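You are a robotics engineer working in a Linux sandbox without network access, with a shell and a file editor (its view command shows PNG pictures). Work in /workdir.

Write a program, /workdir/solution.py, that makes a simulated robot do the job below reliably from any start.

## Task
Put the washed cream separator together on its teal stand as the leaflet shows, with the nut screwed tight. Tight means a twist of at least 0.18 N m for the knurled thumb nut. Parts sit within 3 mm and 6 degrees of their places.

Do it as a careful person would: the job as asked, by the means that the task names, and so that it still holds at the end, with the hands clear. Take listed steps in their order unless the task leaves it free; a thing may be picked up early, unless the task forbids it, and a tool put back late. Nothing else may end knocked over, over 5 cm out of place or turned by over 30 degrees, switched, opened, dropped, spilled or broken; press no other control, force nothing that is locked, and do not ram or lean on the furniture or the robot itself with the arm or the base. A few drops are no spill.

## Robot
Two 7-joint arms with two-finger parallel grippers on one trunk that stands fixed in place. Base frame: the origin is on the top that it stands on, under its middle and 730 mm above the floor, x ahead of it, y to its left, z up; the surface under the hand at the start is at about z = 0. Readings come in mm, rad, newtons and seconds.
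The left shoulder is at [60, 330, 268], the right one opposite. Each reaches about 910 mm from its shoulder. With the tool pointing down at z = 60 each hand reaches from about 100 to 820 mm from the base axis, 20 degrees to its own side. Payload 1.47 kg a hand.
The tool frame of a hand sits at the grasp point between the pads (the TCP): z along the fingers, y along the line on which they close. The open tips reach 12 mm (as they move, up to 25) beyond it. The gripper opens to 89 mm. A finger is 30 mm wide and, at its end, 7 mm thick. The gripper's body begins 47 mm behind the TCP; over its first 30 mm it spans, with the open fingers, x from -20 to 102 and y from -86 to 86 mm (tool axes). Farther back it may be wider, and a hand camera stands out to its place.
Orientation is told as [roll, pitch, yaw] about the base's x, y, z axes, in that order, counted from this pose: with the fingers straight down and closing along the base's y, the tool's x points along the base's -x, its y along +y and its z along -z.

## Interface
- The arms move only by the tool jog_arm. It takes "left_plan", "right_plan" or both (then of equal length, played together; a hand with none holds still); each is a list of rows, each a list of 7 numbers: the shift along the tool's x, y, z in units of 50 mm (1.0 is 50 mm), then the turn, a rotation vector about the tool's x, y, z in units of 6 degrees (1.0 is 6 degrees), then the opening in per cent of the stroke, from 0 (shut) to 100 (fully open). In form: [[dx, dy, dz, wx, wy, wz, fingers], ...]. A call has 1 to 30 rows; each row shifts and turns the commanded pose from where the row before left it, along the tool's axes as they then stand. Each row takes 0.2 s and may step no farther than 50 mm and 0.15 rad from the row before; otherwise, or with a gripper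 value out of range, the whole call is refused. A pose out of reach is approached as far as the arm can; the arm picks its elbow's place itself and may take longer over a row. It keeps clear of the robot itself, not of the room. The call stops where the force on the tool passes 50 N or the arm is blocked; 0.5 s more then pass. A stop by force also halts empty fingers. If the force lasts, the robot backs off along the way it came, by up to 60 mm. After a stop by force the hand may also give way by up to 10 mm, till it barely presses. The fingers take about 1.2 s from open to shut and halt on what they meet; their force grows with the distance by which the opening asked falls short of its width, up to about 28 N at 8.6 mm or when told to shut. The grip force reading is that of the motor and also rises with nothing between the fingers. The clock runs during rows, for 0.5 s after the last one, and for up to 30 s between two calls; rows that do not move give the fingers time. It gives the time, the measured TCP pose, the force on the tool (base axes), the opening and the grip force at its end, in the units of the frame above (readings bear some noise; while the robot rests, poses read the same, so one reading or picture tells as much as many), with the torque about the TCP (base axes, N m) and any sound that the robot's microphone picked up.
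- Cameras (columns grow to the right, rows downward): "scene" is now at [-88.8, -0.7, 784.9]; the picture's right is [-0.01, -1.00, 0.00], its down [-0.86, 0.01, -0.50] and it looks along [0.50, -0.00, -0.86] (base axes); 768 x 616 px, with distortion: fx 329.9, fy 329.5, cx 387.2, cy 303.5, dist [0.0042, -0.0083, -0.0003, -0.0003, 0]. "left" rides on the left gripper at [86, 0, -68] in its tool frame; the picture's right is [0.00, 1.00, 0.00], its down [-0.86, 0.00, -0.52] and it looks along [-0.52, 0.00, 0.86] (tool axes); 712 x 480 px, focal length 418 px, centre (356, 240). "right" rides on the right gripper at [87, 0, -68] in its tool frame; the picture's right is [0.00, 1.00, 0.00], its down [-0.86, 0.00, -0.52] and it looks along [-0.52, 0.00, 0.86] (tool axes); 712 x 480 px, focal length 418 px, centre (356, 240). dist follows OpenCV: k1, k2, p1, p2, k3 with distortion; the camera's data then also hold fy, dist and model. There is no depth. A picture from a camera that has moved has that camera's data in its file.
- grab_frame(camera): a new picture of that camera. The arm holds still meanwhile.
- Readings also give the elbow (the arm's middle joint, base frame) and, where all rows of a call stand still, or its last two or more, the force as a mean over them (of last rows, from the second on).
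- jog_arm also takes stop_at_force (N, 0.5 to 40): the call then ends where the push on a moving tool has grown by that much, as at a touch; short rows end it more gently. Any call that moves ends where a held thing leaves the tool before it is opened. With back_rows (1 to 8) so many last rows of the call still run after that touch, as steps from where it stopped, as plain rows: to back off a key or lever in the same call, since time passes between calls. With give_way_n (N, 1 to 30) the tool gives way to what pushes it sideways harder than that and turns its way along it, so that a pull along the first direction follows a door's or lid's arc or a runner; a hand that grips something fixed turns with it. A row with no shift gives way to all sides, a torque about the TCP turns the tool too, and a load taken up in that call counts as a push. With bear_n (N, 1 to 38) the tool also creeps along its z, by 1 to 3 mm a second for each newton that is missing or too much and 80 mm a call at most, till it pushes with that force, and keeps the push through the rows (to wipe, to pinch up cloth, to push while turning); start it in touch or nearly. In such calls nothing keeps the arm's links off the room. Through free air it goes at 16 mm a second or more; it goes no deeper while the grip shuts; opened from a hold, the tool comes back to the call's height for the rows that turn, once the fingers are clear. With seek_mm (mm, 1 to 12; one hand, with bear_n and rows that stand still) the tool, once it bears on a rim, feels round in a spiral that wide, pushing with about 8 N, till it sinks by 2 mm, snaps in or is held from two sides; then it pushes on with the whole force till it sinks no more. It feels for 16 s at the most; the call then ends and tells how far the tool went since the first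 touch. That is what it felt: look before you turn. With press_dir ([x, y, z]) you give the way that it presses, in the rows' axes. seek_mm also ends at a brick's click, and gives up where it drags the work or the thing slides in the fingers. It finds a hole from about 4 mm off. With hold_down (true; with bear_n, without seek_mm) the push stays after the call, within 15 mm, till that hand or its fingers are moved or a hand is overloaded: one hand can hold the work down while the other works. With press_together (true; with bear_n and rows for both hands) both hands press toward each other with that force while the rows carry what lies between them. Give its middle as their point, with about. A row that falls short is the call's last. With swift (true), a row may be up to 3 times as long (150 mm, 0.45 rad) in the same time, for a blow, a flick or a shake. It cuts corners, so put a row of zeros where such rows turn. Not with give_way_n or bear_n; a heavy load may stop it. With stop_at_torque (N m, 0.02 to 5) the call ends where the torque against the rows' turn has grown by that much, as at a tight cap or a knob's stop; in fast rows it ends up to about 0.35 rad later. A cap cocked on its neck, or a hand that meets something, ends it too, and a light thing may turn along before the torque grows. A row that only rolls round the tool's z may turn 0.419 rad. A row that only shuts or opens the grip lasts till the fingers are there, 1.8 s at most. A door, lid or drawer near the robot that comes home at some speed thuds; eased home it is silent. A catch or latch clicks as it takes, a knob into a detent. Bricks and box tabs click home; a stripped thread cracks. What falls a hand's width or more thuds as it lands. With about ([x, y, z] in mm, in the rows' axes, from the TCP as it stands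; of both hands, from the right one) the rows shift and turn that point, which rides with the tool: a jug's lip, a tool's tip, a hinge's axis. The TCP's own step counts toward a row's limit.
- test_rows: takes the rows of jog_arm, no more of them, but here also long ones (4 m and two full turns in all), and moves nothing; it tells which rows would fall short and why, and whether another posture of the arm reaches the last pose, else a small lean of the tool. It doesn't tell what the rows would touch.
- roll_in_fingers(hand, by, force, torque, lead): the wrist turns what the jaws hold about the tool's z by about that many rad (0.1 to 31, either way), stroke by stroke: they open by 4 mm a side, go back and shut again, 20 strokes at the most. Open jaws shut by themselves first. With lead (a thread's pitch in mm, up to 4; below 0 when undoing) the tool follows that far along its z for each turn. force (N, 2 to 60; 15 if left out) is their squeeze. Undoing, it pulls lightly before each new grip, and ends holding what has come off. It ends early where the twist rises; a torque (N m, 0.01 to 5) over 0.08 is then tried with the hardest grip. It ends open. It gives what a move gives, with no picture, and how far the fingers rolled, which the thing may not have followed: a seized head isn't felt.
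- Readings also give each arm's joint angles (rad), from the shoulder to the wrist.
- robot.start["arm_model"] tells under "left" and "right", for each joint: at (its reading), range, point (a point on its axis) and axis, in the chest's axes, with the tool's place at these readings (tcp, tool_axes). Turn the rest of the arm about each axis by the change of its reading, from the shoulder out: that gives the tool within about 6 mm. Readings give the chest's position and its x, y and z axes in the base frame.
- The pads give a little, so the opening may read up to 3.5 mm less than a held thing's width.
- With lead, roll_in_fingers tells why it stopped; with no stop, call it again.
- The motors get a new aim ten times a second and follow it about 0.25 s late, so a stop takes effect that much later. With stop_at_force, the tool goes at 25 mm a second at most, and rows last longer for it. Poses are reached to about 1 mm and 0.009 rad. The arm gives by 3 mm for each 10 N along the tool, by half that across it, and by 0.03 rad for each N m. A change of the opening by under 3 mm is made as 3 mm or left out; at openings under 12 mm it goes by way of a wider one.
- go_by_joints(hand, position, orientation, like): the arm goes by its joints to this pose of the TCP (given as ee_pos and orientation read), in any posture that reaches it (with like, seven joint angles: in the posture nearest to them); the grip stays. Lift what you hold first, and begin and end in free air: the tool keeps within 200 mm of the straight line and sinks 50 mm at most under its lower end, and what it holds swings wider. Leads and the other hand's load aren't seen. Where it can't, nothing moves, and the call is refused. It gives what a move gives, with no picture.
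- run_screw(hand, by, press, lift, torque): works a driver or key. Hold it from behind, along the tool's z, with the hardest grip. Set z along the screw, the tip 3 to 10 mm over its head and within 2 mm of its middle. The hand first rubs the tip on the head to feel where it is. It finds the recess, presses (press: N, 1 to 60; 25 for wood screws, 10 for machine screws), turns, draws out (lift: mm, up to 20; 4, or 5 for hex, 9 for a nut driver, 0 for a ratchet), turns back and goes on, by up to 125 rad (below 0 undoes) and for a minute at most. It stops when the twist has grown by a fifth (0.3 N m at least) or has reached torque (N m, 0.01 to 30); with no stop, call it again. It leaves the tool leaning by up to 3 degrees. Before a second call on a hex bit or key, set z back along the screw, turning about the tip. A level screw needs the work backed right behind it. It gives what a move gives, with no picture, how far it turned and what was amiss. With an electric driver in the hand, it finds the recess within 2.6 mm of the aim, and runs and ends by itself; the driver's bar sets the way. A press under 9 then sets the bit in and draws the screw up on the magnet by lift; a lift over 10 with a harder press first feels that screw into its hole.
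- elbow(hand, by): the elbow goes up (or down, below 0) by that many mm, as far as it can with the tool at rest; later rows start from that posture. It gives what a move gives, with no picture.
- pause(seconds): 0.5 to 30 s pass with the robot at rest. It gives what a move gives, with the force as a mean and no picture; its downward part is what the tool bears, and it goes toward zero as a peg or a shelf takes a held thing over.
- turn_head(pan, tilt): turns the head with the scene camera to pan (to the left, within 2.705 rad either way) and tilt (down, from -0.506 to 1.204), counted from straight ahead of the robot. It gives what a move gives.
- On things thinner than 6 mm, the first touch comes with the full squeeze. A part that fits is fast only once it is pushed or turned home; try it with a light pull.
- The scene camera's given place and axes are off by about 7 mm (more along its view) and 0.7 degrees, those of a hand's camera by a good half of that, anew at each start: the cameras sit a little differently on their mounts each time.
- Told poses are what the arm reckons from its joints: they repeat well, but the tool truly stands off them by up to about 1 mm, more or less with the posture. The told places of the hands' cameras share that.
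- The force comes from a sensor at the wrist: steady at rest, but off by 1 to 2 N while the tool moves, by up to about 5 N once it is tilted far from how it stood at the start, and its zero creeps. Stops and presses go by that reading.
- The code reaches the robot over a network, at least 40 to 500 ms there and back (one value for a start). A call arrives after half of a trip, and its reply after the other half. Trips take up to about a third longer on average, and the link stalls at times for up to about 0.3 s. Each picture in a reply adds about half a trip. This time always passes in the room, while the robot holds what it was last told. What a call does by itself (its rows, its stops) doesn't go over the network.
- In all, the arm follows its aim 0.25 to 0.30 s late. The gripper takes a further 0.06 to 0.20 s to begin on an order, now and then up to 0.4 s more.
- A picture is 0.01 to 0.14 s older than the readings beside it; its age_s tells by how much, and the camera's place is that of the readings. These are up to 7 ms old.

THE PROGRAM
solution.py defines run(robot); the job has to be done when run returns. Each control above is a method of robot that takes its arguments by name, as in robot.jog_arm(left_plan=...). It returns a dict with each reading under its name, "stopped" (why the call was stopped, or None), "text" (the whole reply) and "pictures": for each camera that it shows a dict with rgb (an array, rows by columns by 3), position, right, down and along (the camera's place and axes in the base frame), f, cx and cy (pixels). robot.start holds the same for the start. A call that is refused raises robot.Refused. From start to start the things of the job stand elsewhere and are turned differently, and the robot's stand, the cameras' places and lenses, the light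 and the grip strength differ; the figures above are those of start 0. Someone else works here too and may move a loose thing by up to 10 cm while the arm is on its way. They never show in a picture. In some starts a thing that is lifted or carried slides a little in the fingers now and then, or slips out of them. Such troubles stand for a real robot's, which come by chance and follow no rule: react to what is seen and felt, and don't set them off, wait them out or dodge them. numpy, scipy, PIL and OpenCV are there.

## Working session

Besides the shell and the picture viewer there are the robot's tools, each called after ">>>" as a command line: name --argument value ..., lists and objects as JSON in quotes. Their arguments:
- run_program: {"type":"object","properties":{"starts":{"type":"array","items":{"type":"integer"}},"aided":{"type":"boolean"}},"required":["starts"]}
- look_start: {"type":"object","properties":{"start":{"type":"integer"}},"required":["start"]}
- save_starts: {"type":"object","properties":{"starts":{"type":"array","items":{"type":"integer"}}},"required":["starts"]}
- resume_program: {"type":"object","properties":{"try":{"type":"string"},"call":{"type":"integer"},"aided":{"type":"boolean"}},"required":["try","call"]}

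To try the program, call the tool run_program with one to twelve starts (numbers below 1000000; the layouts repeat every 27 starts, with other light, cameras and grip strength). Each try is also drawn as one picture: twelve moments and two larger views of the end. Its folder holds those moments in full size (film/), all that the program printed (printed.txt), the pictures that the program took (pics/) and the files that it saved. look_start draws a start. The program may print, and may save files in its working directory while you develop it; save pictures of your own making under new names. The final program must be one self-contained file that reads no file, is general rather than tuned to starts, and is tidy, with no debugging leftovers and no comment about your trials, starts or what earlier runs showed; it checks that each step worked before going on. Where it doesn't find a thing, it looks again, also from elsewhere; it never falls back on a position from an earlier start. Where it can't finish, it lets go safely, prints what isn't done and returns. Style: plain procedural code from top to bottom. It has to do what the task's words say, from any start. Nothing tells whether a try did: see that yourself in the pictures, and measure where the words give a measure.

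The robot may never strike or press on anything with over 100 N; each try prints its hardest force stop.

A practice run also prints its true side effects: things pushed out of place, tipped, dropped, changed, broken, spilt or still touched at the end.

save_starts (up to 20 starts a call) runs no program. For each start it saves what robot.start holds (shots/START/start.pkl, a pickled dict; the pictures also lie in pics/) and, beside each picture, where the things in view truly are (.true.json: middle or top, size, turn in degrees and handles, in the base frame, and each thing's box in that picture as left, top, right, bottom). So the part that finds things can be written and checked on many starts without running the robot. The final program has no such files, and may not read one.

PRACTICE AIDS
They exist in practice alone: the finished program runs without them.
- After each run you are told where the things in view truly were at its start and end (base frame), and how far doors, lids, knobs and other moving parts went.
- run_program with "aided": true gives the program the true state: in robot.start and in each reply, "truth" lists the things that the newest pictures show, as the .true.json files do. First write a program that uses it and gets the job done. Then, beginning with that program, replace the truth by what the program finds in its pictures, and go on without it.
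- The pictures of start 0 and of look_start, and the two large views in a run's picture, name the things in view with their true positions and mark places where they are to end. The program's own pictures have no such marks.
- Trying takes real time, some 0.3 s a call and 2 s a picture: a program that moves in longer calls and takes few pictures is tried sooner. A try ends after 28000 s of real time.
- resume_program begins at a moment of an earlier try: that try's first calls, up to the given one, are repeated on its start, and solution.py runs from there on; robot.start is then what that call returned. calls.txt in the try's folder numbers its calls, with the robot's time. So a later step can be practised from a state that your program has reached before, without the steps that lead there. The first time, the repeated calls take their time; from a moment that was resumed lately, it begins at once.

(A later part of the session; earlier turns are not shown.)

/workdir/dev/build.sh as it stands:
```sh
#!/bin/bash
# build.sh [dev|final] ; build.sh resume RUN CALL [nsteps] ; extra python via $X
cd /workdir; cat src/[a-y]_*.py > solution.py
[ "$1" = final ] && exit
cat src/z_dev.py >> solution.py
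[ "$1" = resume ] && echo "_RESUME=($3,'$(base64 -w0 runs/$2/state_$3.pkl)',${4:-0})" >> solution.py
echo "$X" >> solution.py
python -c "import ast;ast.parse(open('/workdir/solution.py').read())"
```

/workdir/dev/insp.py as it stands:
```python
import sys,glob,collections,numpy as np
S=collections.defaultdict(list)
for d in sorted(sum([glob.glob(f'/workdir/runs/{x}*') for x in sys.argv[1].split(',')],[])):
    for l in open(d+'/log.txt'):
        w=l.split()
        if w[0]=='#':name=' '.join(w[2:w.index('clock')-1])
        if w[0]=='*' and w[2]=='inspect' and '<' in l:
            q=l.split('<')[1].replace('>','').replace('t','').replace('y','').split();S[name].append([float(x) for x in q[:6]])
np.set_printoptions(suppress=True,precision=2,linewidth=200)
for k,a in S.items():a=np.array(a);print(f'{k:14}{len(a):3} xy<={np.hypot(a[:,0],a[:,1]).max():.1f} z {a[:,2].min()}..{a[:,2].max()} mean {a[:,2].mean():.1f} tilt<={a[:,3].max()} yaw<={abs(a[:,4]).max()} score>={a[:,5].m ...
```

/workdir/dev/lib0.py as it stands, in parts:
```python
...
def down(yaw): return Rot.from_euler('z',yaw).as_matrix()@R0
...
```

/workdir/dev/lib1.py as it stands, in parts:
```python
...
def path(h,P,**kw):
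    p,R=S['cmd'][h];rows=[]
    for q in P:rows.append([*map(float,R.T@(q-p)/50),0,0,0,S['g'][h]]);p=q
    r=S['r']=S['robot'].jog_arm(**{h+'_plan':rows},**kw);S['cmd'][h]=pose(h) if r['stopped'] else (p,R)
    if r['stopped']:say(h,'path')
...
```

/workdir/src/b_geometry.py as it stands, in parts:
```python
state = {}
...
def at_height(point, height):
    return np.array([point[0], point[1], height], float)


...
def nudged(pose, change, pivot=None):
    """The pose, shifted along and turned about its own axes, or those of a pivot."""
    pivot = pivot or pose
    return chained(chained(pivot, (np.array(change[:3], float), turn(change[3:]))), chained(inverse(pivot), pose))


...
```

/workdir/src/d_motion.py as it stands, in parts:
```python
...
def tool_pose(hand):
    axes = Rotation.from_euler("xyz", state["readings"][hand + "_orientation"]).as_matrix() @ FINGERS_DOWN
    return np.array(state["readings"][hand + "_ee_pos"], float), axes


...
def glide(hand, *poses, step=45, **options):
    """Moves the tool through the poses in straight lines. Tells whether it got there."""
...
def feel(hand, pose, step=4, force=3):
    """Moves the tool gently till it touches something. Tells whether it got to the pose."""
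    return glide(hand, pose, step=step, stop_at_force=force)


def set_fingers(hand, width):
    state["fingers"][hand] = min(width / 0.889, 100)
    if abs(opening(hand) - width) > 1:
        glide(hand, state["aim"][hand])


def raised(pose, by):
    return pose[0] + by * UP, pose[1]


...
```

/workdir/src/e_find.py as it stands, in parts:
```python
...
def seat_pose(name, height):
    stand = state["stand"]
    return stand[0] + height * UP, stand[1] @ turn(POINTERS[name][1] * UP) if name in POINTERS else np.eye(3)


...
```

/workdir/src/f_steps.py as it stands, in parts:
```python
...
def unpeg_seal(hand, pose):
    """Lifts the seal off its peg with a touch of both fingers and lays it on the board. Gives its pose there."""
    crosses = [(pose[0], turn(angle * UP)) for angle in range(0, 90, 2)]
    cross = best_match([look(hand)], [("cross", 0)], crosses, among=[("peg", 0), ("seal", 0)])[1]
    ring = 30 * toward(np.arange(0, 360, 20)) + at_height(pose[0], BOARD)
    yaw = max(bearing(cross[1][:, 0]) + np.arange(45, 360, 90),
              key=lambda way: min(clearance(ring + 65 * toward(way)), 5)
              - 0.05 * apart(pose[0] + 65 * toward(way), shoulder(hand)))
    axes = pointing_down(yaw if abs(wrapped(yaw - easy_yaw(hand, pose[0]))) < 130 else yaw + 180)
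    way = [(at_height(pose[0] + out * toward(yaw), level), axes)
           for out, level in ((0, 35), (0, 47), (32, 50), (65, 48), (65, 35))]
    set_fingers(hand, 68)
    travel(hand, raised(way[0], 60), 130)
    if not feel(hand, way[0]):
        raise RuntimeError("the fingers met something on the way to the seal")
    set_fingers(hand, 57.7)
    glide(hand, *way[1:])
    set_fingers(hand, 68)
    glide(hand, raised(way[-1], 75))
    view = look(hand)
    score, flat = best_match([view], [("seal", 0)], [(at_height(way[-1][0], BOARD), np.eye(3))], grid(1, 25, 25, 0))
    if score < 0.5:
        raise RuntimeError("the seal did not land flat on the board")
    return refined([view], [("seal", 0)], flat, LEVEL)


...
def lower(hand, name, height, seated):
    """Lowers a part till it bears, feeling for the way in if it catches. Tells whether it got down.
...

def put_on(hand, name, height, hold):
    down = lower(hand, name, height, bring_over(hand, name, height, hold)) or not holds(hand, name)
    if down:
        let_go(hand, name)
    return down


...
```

```bash
cd /workdir && for d in runs/03[4-9]*; do grep -m6 -E " w 5[6-9]\.[0-9]+ " $d/log.txt | awk -v d=${d#runs/} '$2<100{s=s" "$2":"$10"/"$11} END{print d,s}'; done; for s in 14 17; do awk '/# .* tap/{f=1} f' runs/039_start$s/log.txt | grep -E "^[mt!*] " | grep -v "w 88\|w 2[0-9]\.\|w 1[89]\." | cut -c1-125; done | head -70
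```

```text
034_start0  38:58.80/1.60 39:58.40/0.00
035_start1  38:58.90/1.30 39:58.30/0.50
035_start15  37:58.90/1.20 38:57.90/0.90
035_start2  38:58.30/0.90 39:58.00/0.60
035_start20  37:58.80/0.90 38:58.40/0.60
035_start26  38:58.90/2.50 39:58.50/0.40
035_start9  38:58.10/0.70 39:58.10/0.60
036_start10  38:58.90/2.00 39:58.30/0.20
036_start11  38:58.80/2.10 39:58.10/0.40
036_start12  38:58.80/1.70 39:58.50/0.50
036_start13  38:58.70/1.50 39:58.00/0.80
036_start3  38:58.80/1.10 39:58.50/0.20
036_start4  38:58.70/1.40 39:58.00/0.40
036_start5  38:58.70/1.20 39:58.30/0.10
036_start6  38:58.80/1.80 39:58.40/0.80
036_start7  38:58.90/2.00 39:58.30/0.50
036_start8  38:58.90/1.50 39:58.30/0.30
037_start12 
038_start12 
039_start14  35:58.80/1.80 36:58.00/0.90
039_start16  36:58.80/1.60 37:58.40/0.60
039_start17  36:58.40/1.30 37:58.40/0.20
039_start18  36:57.90/0.00 37:57.90/0.10 60:58.20/0.80 61:57.90/0.10 84:57.90/0.30 85:58.20/0.30
* 443 close_look <384.5 222.9 11.9 t4.0 y-134.5>
m 447 jog_ <371.2 209.5 117.3 t4.4 y-134.3> w 10.00 27.70 F [1.1, 0.7, 2.7]
* 447 take_hold <10.7 0.0 106.5 t0.4 y0.2>
m 448 jog_ <369.1 207.8 148.8 t4.0 y-134.4> w 10.00 27.90 F [0.3, -0.2, -0.2]
m 449 jog_ <368.8 208.2 423.6 t4.0 y-134.3> w 10.00 27.80 F [0.0, 0.1, -0.4]
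m 450 go_b <451.4 -86.7 424.1 t0.3 y135.7> w 10.00 28.30 F [0.7, -0.7, -0.8]
m 451 jog_ <451.1 -85.7 363.7 t0.4 y135.8> w 10.00 27.70 F [0.1, -0.3, 0.0]
* 452 measure_hold <13.8 -0.1 106.1 t1.6 y0.2> 0.69
m 453 jog_ <452.5 -86.7 359.3 t1.6 y135.8> w 10.00 27.80 F [0.3, -0.1, 0.1]
* 453 bring_over <452.2 -87.0 327.4 t1.6 y135.9>
m 454 jog_ <453.0 -86.8 330.7 t1.6 y135.8> w 10.00 27.60 F [0.6, 0.0, -0.3]
m 455 jog_ <454.6 -89.5 330.8 t1.6 y135.8> w 10.00 27.80 F [0.1, 0.0, -0.2]
m 456 jog_ <452.0 -86.4 330.5 t1.5 y135.8> w 10.00 28.20 F [0.7, -0.1, 0.1]
t 457 jog_ <451.4 -86.6 327.7 t1.5 y135.8> w 10.00 27.50 F [0.9, 0.1, 0.7] stopped in row 7 (left hand): TOUCH
* 462 inspect <1.8 -0.7 0.0 t7.0 y-0.9> 0.78
m 467 jog_ <444.1 -72.2 325.7 t7.0 y134.8> w 10.00 27.80 F [0.5, -0.1, 0.3]
* 467 take_hold <12.3 0.0 106.9 t0.0 y0.0>
m 468 jog_ <451.0 -86.2 330.3 t0.1 y136.0> w 10.00 28.00 F [0.4, -0.2, 0.2]
m 469 jog_ <450.9 -86.1 330.5 t0.1 y136.0> w 10.00 28.00 F [0.4, 0.1, 0.1]
m 470 jog_ <453.0 -88.1 330.2 t0.2 y136.0> w 10.00 28.20 F [-0.3, 0.3, -0.1]
m 471 jog_ <449.9 -85.2 330.4 t0.1 y136.0> w 10.00 28.20 F [0.4, -0.3, -0.2]
t 472 jog_ <450.1 -85.5 327.8 t0.1 y136.0> w 10.00 28.30 F [0.2, -0.2, 0.7] stopped in row 6 (left hand): TOUCH
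! 474 reseat
* 477 inspect <-0.9 0.6 0.0 t6.9 y-0.7> 0.72
m 482 jog_ <443.1 -77.3 325.5 t7.0 y135.0> w 10.00 27.80 F [0.6, -0.1, 0.4]
* 482 take_hold <11.7 -0.0 106.7 t0.1 y-0.1>
m 483 jog_ <451.0 -87.0 330.9 t0.2 y135.9> w 10.00 28.10 F [0.0, -0.1, 0.0]
m 484 jog_ <451.0 -86.8 330.6 t0.2 y135.9> w 10.00 28.00 F [0.3, 0.2, -0.2]
m 485 jog_ <453.7 -89.3 330.7 t0.2 y135.9> w 10.00 28.00 F [0.0, 0.3, -0.2]
m 486 jog_ <449.9 -86.1 330.2 t0.0 y135.9> w 10.00 27.60 F [1.0, -0.2, -0.3]
t 487 jog_ <450.3 -86.1 327.7 t0.2 y135.9> w 10.00 28.10 F [0.8, -0.1, 0.6] stopped in row 7 (left hand): TOUCH
! 489 reseat
* 492 inspect <-0.8 0.4 0.0 t4.6 y-0.0> 0.71
m 497 jog_ <443.0 -82.7 326.6 t4.8 y135.6> w 10.00 28.00 F [0.6, -0.4, 0.1]
* 497 take_hold <12.2 0.0 107.0 t0.2 y-0.1>
m 498 jog_ <450.5 -85.9 330.8 t0.3 y135.7> w 10.00 28.40 F [0.2, -0.1, -0.2]
m 499 jog_ <450.4 -86.1 331.2 t0.3 y135.7> w 10.00 27.70 F [0.4, -0.1, 0.2]
m 500 jog_ <453.0 -88.9 330.2 t0.3 y135.7> w 10.00 27.90 F [0.4, -0.2, -0.2]
m 501 jog_ <449.5 -85.1 330.4 t0.4 y135.7> w 10.00 27.90 F [0.7, -0.3, -0.1]
t 502 jog_ <449.2 -84.8 327.5 t0.3 y135.7> w 10.00 27.80 F [0.6, -0.1, 0.8] stopped in row 7 (left hand): TOUCH
! 504 reseat
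* 507 inspect <-0.3 0.1 0.0 t1.0 y-1.0> 0.68
* 474 close_look <386.3 222.4 12.0 t3.9 y-134.1>
m 478 jog_ <372.7 208.4 118.0 t4.0 y-134.0> w 10.10 28.30 F [-1.2, 0.7, 0.8]
* 478 take_hold <12.1 -0.0 107.2 t0.2 y0.1>
m 479 jog_ <371.4 207.6 149.9 t4.0 y-134.0> w 10.10 28.10 F [-1.2, 0.2, 0.2]
m 480 jog_ <371.1 207.5 425.7 t3.9 y-134.0> w 10.10 28.20 F [-1.3, 0.7, 0.1]
m 481 go_b <456.1 -85.8 425.2 t0.3 y136.4> w 10.10 28.10 F [-1.1, 0.7, 0.3]
m 482 jog_ <456.4 -85.4 364.5 t0.2 y136.5> w 10.10 27.90 F [-1.0, 0.3, 0.6]
* 483 measure_hold <14.6 -0.0 106.8 t1.5 y0.1> 0.78
m 484 jog_ <456.5 -85.4 360.1 t1.2 y136.5> w 10.10 27.80 F [-0.8, 0.5, 0.6]
* 484 bring_over <456.6 -85.3 328.1 t1.5 y136.3>
t 485 jog_ <456.2 -85.3 344.3 t1.3 y136.5> w 10.10 27.80 F [-1.2, 0.6, 0.3] stopped in row 8 (left hand): TOUCH
! 486 jog_ <455.0 -87.5 328.2 t1.3 y136.9> w 10.10 28.00 F [0.0, 0.4, 4.5] bear_n seek_mm the left tool went since the first 
m 487 jog_ <453.7 -87.1 328.5 t1.6 y135.8> w 10.10 28.20 F [-0.6, 0.9, 0.3]
m 488 jog_ <456.6 -89.7 328.5 t1.8 y135.8> w 10.10 27.40 F [-1.5, 1.3, 0.4]
m 489 jog_ <453.2 -86.2 329.1 t1.5 y135.8> w 10.10 27.50 F [-0.4, 0.3, 0.3]
t 490 jog_ <453.3 -86.4 328.1 t1.6 y135.8> w 10.10 27.90 F [-0.8, 0.8, 1.1] stopped in row 5 (left hand): TOUCH
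* 495 inspect <2.2 2.5 0.0 t6.0 y0.2> 0.76
m 500 jog_ <443.3 -80.8 326.3 t5.9 y136.4> w 10.10 27.90 F [-0.7, 0.4, 1.1]
* 500 take_hold <12.0 -0.0 107.0 t0.1 y-0.0>
m 501 jog_ <457.0 -85.3 331.7 t0.3 y136.3> w 10.10 27.90 F [-1.0, 0.4, 0.3]
m 502 jog_ <456.9 -85.4 330.6 t0.3 y136.4> w 10.10 27.90 F [-1.2, 0.5, 0.4]
m 503 jog_ <459.0 -88.3 330.4 t0.4 y136.4> w 10.10 28.00 F [-1.9, 0.9, 0.6]
m 504 jog_ <456.1 -85.1 330.6 t0.2 y136.4> w 10.10 27.80 F [-0.7, 0.3, 0.5]
t 505 jog_ <456.0 -85.2 327.9 t0.2 y136.4> w 10.10 27.90 F [-1.2, 0.6, 1.1] stopped in row 7 (left hand): TOUCH
! 507 reseat
* 510 inspect <-0.8 0.1 0.0 t1.5 y0.2> 0.76
```

```bash
cd /workdir && python - <<'EOF'
def sub(f,a,b):
    s=open(f).read();assert s.count(a)==1,(f,a,s.count(a));open(f,'w').write(s.replace(a,b))
sub('src/f_steps.py','''    set_fingers(hand, 57.7)
    glide(hand, *way[1:])
''','''    for width in np.arange(57.7, 55.5, -0.4):
        set_fingers(hand, 63)
        set_fingers(hand, width)
        if state["readings"][hand + "_grasp_force"] > 1:
            break
    glide(hand, *way[1:])
''')
EOF
cat > dev/ed.py <<'EOF'
def sub(f,a,b):
    f='/workdir/src/'+f;s=open(f).read();assert s.count(a)==1,(f,a,s.count(a));open(f,'w').write(s.replace(a,b))
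EOF
X='
MODE="A";ERR=0
def lower(hand, name, height, seated):
    stop=2.5
    foot=seat_pose(name,height);side=foot[1][:,0]
    if not feel(hand, raised(seated, stop), step=3) and tool_pose(hand)[0][2] > seated[0][2] + stop + 3:
        glide(hand, *[state["aim"][hand]] * 3, bear_n=4, seek_mm=3)
        state["aim"][hand] = tool_pose(hand)
    P=lambda dx,dz,lean:nudged(seated,(dx,0,dz,0,lean+ERR,0),foot)
    if MODE=="A":
        feel(hand,P(-3.5,stop,2),step=1);feel(hand,P(0.3,stop,2),step=1)
        feel(hand,P(3.7,-6,2),step=1,force=2)
    else:
        feel(hand,P(-3.5,stop,0),step=1);feel(hand,P(0.5,stop,0),step=1)
        feel(hand,P(0.5,-6,0),step=1,force=2)
        glide(hand,nudged(state["aim"][hand],(0.7,0,0,0,2,0),foot),step=1)
    return True
def assemble():
    global MODE,ERR
    h,n,z="left","tap",209
    install(h,n,z);p=inspect(h,n,z)
    for MODE in "AB":
        for ERR in (0,-0.8,0.8,0,-0.8,0.8,0):
            _log("x",MODE,ERR);reseat(h,n,z,p);p=inspect(h,n,z)
    command("pause",seconds=30);inspect(h,n,z)
' dev/build.sh resume 039_start14 440; grep "^# .* tap" runs/039_start14/log.txt
```

```text
# 440 tap 209 clock 958.60 wall 2036 cpu 82
```

>>> resume_program --try "039_start14" --call 440 --aided true

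```text
start 14: the program ran to its end; ended at 1412 s after 242 calls; force stops 0; side effects: none; picture: runs/040_start14/film.png
truly, at the start (base frame, mm): separator stand middle [459.0, -94.0, 96.0], turned 136.0 degrees; rubber bowl seal middle [671.0, -92.0, 28.0], turned 136.0 degrees; milk distributor middle [734.0, -153.0, 35.0], turned 136.0 degrees; cone disc middle [797.0, -214.0, 36.0], turned 136.0 degrees; cone disc middle [860.0, -276.0, 36.0], turned 136.0 degrees; cone disc middle [598.0, -167.0, 36.0], turned 136.0 degrees; cone disc middle [661.0, -228.0, 36.0], turned 136.0 degrees; cone disc middle [724.0, -290.0, 36.0], turned 136.0 degrees; cone disc middle [524.0, -242.0, 36.0], turned 136.0 degrees; cone disc middle [588.0, -303.0, 36.0], turned 136.0 degrees; cone disc middle [651.0, -365.0, 36.0], turned 136.0 degrees; brass parting disc middle [714.0, -426.0, 44.0], turned 136.0 degrees; bowl hood middle [787.0, -351.0, 45.0], turned 136.0 degrees; skim milk pan middle [288.0, -5.0, 41.0], turned -44.0 degrees; cream pan middle [402.0, 94.0, 30.0], turned -24.0 degrees; float chamber middle [284.0, 285.0, 32.0], turned 136.0 degrees
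truly, at the end (base frame, mm): separator stand middle [459.0, -94.0, 96.0], turned 136.0 degrees; skim milk pan middle [489.0, -100.0, 125.0], turned -10.0 degrees; cream pan middle [447.0, -67.0, 166.0], turned 115.0 degrees; float chamber middle [461.0, -94.0, 198.0], turned 136.0 degrees; milk tank middle [459.0, -93.0, 253.0], turned 136.0 degrees; tank stopper middle [449.0, -82.0, 268.0], turned 135.0 degrees; separator leaflet middle [454.0, -489.0, 133.0], turned 141.0 degrees; separator board middle [490.0, -62.0, 24.0], turned 136.0 degrees
```

```bash
cd /workdir && d=$(ls -d runs/* | tail -1); echo $d; grep -E "^x|inspect|^t |^! .*jog|measure_hold" $d/log.txt | sed 's/stopped in row.*//' | cut -c1-110
```

```text
runs/040_start14
* 452 measure_hold <15.1 -0.1 106.4 t1.9 y-0.2> 0.64
t 457 jog_ <448.1 -82.9 327.5 t0.3 y135.6> w 10.00 28.30 F [0.3, -0.3, 0.9] 
* 462 inspect <1.4 -0.3 0.0 t1.1 y-0.2> 0.72
x 462 A 0
t 472 jog_ <447.2 -82.7 327.7 t1.9 y135.6> w 10.00 27.90 F [0.2, 0.1, 0.9] 
* 477 inspect <1.6 0.1 0.0 t7.1 y-0.7> 0.76
x 477 A -0.80
t 487 jog_ <448.4 -83.7 327.2 t1.3 y135.6> w 10.00 27.60 F [0.6, 0.0, 1.1] 
* 492 inspect <-0.4 0.5 0.0 t1.4 y-1.2> 0.70
x 492 A 0.80
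t 502 jog_ <446.4 -82.0 327.6 t2.8 y135.4> w 10.00 27.70 F [0.7, -0.7, 0.9] 
* 507 inspect <1.8 0.5 0.0 t7.0 y-1.3> 0.78
x 507 A 0
t 517 jog_ <447.6 -81.6 326.9 t2.0 y135.5> w 10.00 27.50 F [0.7, -0.7, 1.0] 
* 522 inspect <0.1 -0.2 0.0 t3.0 y-1.6> 0.71
x 522 A -0.80
t 532 jog_ <448.7 -83.3 327.4 t1.0 y135.7> w 10.00 27.60 F [0.5, -0.3, 0.6] 
* 537 inspect <0.9 -0.5 0.0 t1.5 y0.5> 0.69
x 537 A 0.80
t 547 jog_ <446.3 -81.1 327.4 t2.9 y135.5> w 10.00 27.70 F [1.1, -0.5, 0.9] 
* 552 inspect <2.0 -0.2 0.0 t3.3 y1.9> 0.74
x 552 A 0
t 562 jog_ <446.8 -82.0 327.2 t2.1 y135.7> w 10.00 27.90 F [0.7, -0.5, 0.3] 
* 567 inspect <1.2 -0.4 0.0 t3.4 y-1.7> 0.71
x 567 B 0
t 577 jog_ <450.4 -85.5 327.7 t0.3 y136.1> w 10.00 27.80 F [1.0, -0.5, 0.5] 
* 583 inspect <1.0 0.3 0.0 t2.0 y0.8> 0.67
x 583 B -0.80
t 593 jog_ <452.3 -86.7 327.4 t1.0 y135.9> w 10.00 27.60 F [0.6, -0.2, 0.5] 
* 599 inspect <0.7 -0.3 0.0 t3.0 y-0.8> 0.72
x 599 B 0.80
t 609 jog_ <449.5 -85.1 327.6 t1.0 y135.7> w 10.00 27.90 F [0.4, -0.4, 0.7] 
* 615 inspect <1.5 0.3 0.0 t2.9 y-0.8> 0.69
x 615 B 0
t 625 jog_ <450.9 -86.1 327.7 t0.3 y135.9> w 10.00 28.00 F [0.8, -0.3, 0.6] 
* 631 inspect <1.1 -0.3 0.0 t2.3 y-0.6> 0.71
x 631 B -0.80
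t 641 jog_ <451.7 -86.9 328.0 t1.1 y135.6> w 10.00 27.70 F [0.6, -0.8, 0.6] 
* 647 inspect <1.4 -0.3 0.0 t2.3 y-1.2> 0.72
x 647 B 0.80
t 657 jog_ <449.5 -84.9 327.5 t1.2 y135.2> w 10.00 27.90 F [0.8, -0.5, 0.4] 
* 663 inspect <1.8 0.1 0.0 t2.4 y-1.2> 0.70
x 663 B 0
t 673 jog_ <451.6 -85.3 328.0 t0.3 y135.4> w 10.00 27.30 F [0.7, -0.4, 0.6] 
* 679 inspect <0.6 -0.5 0.0 t2.6 y2.9> 0.73
* 682 inspect <0.6 -0.5 0.0 t2.6 y2.7> 0.72
```

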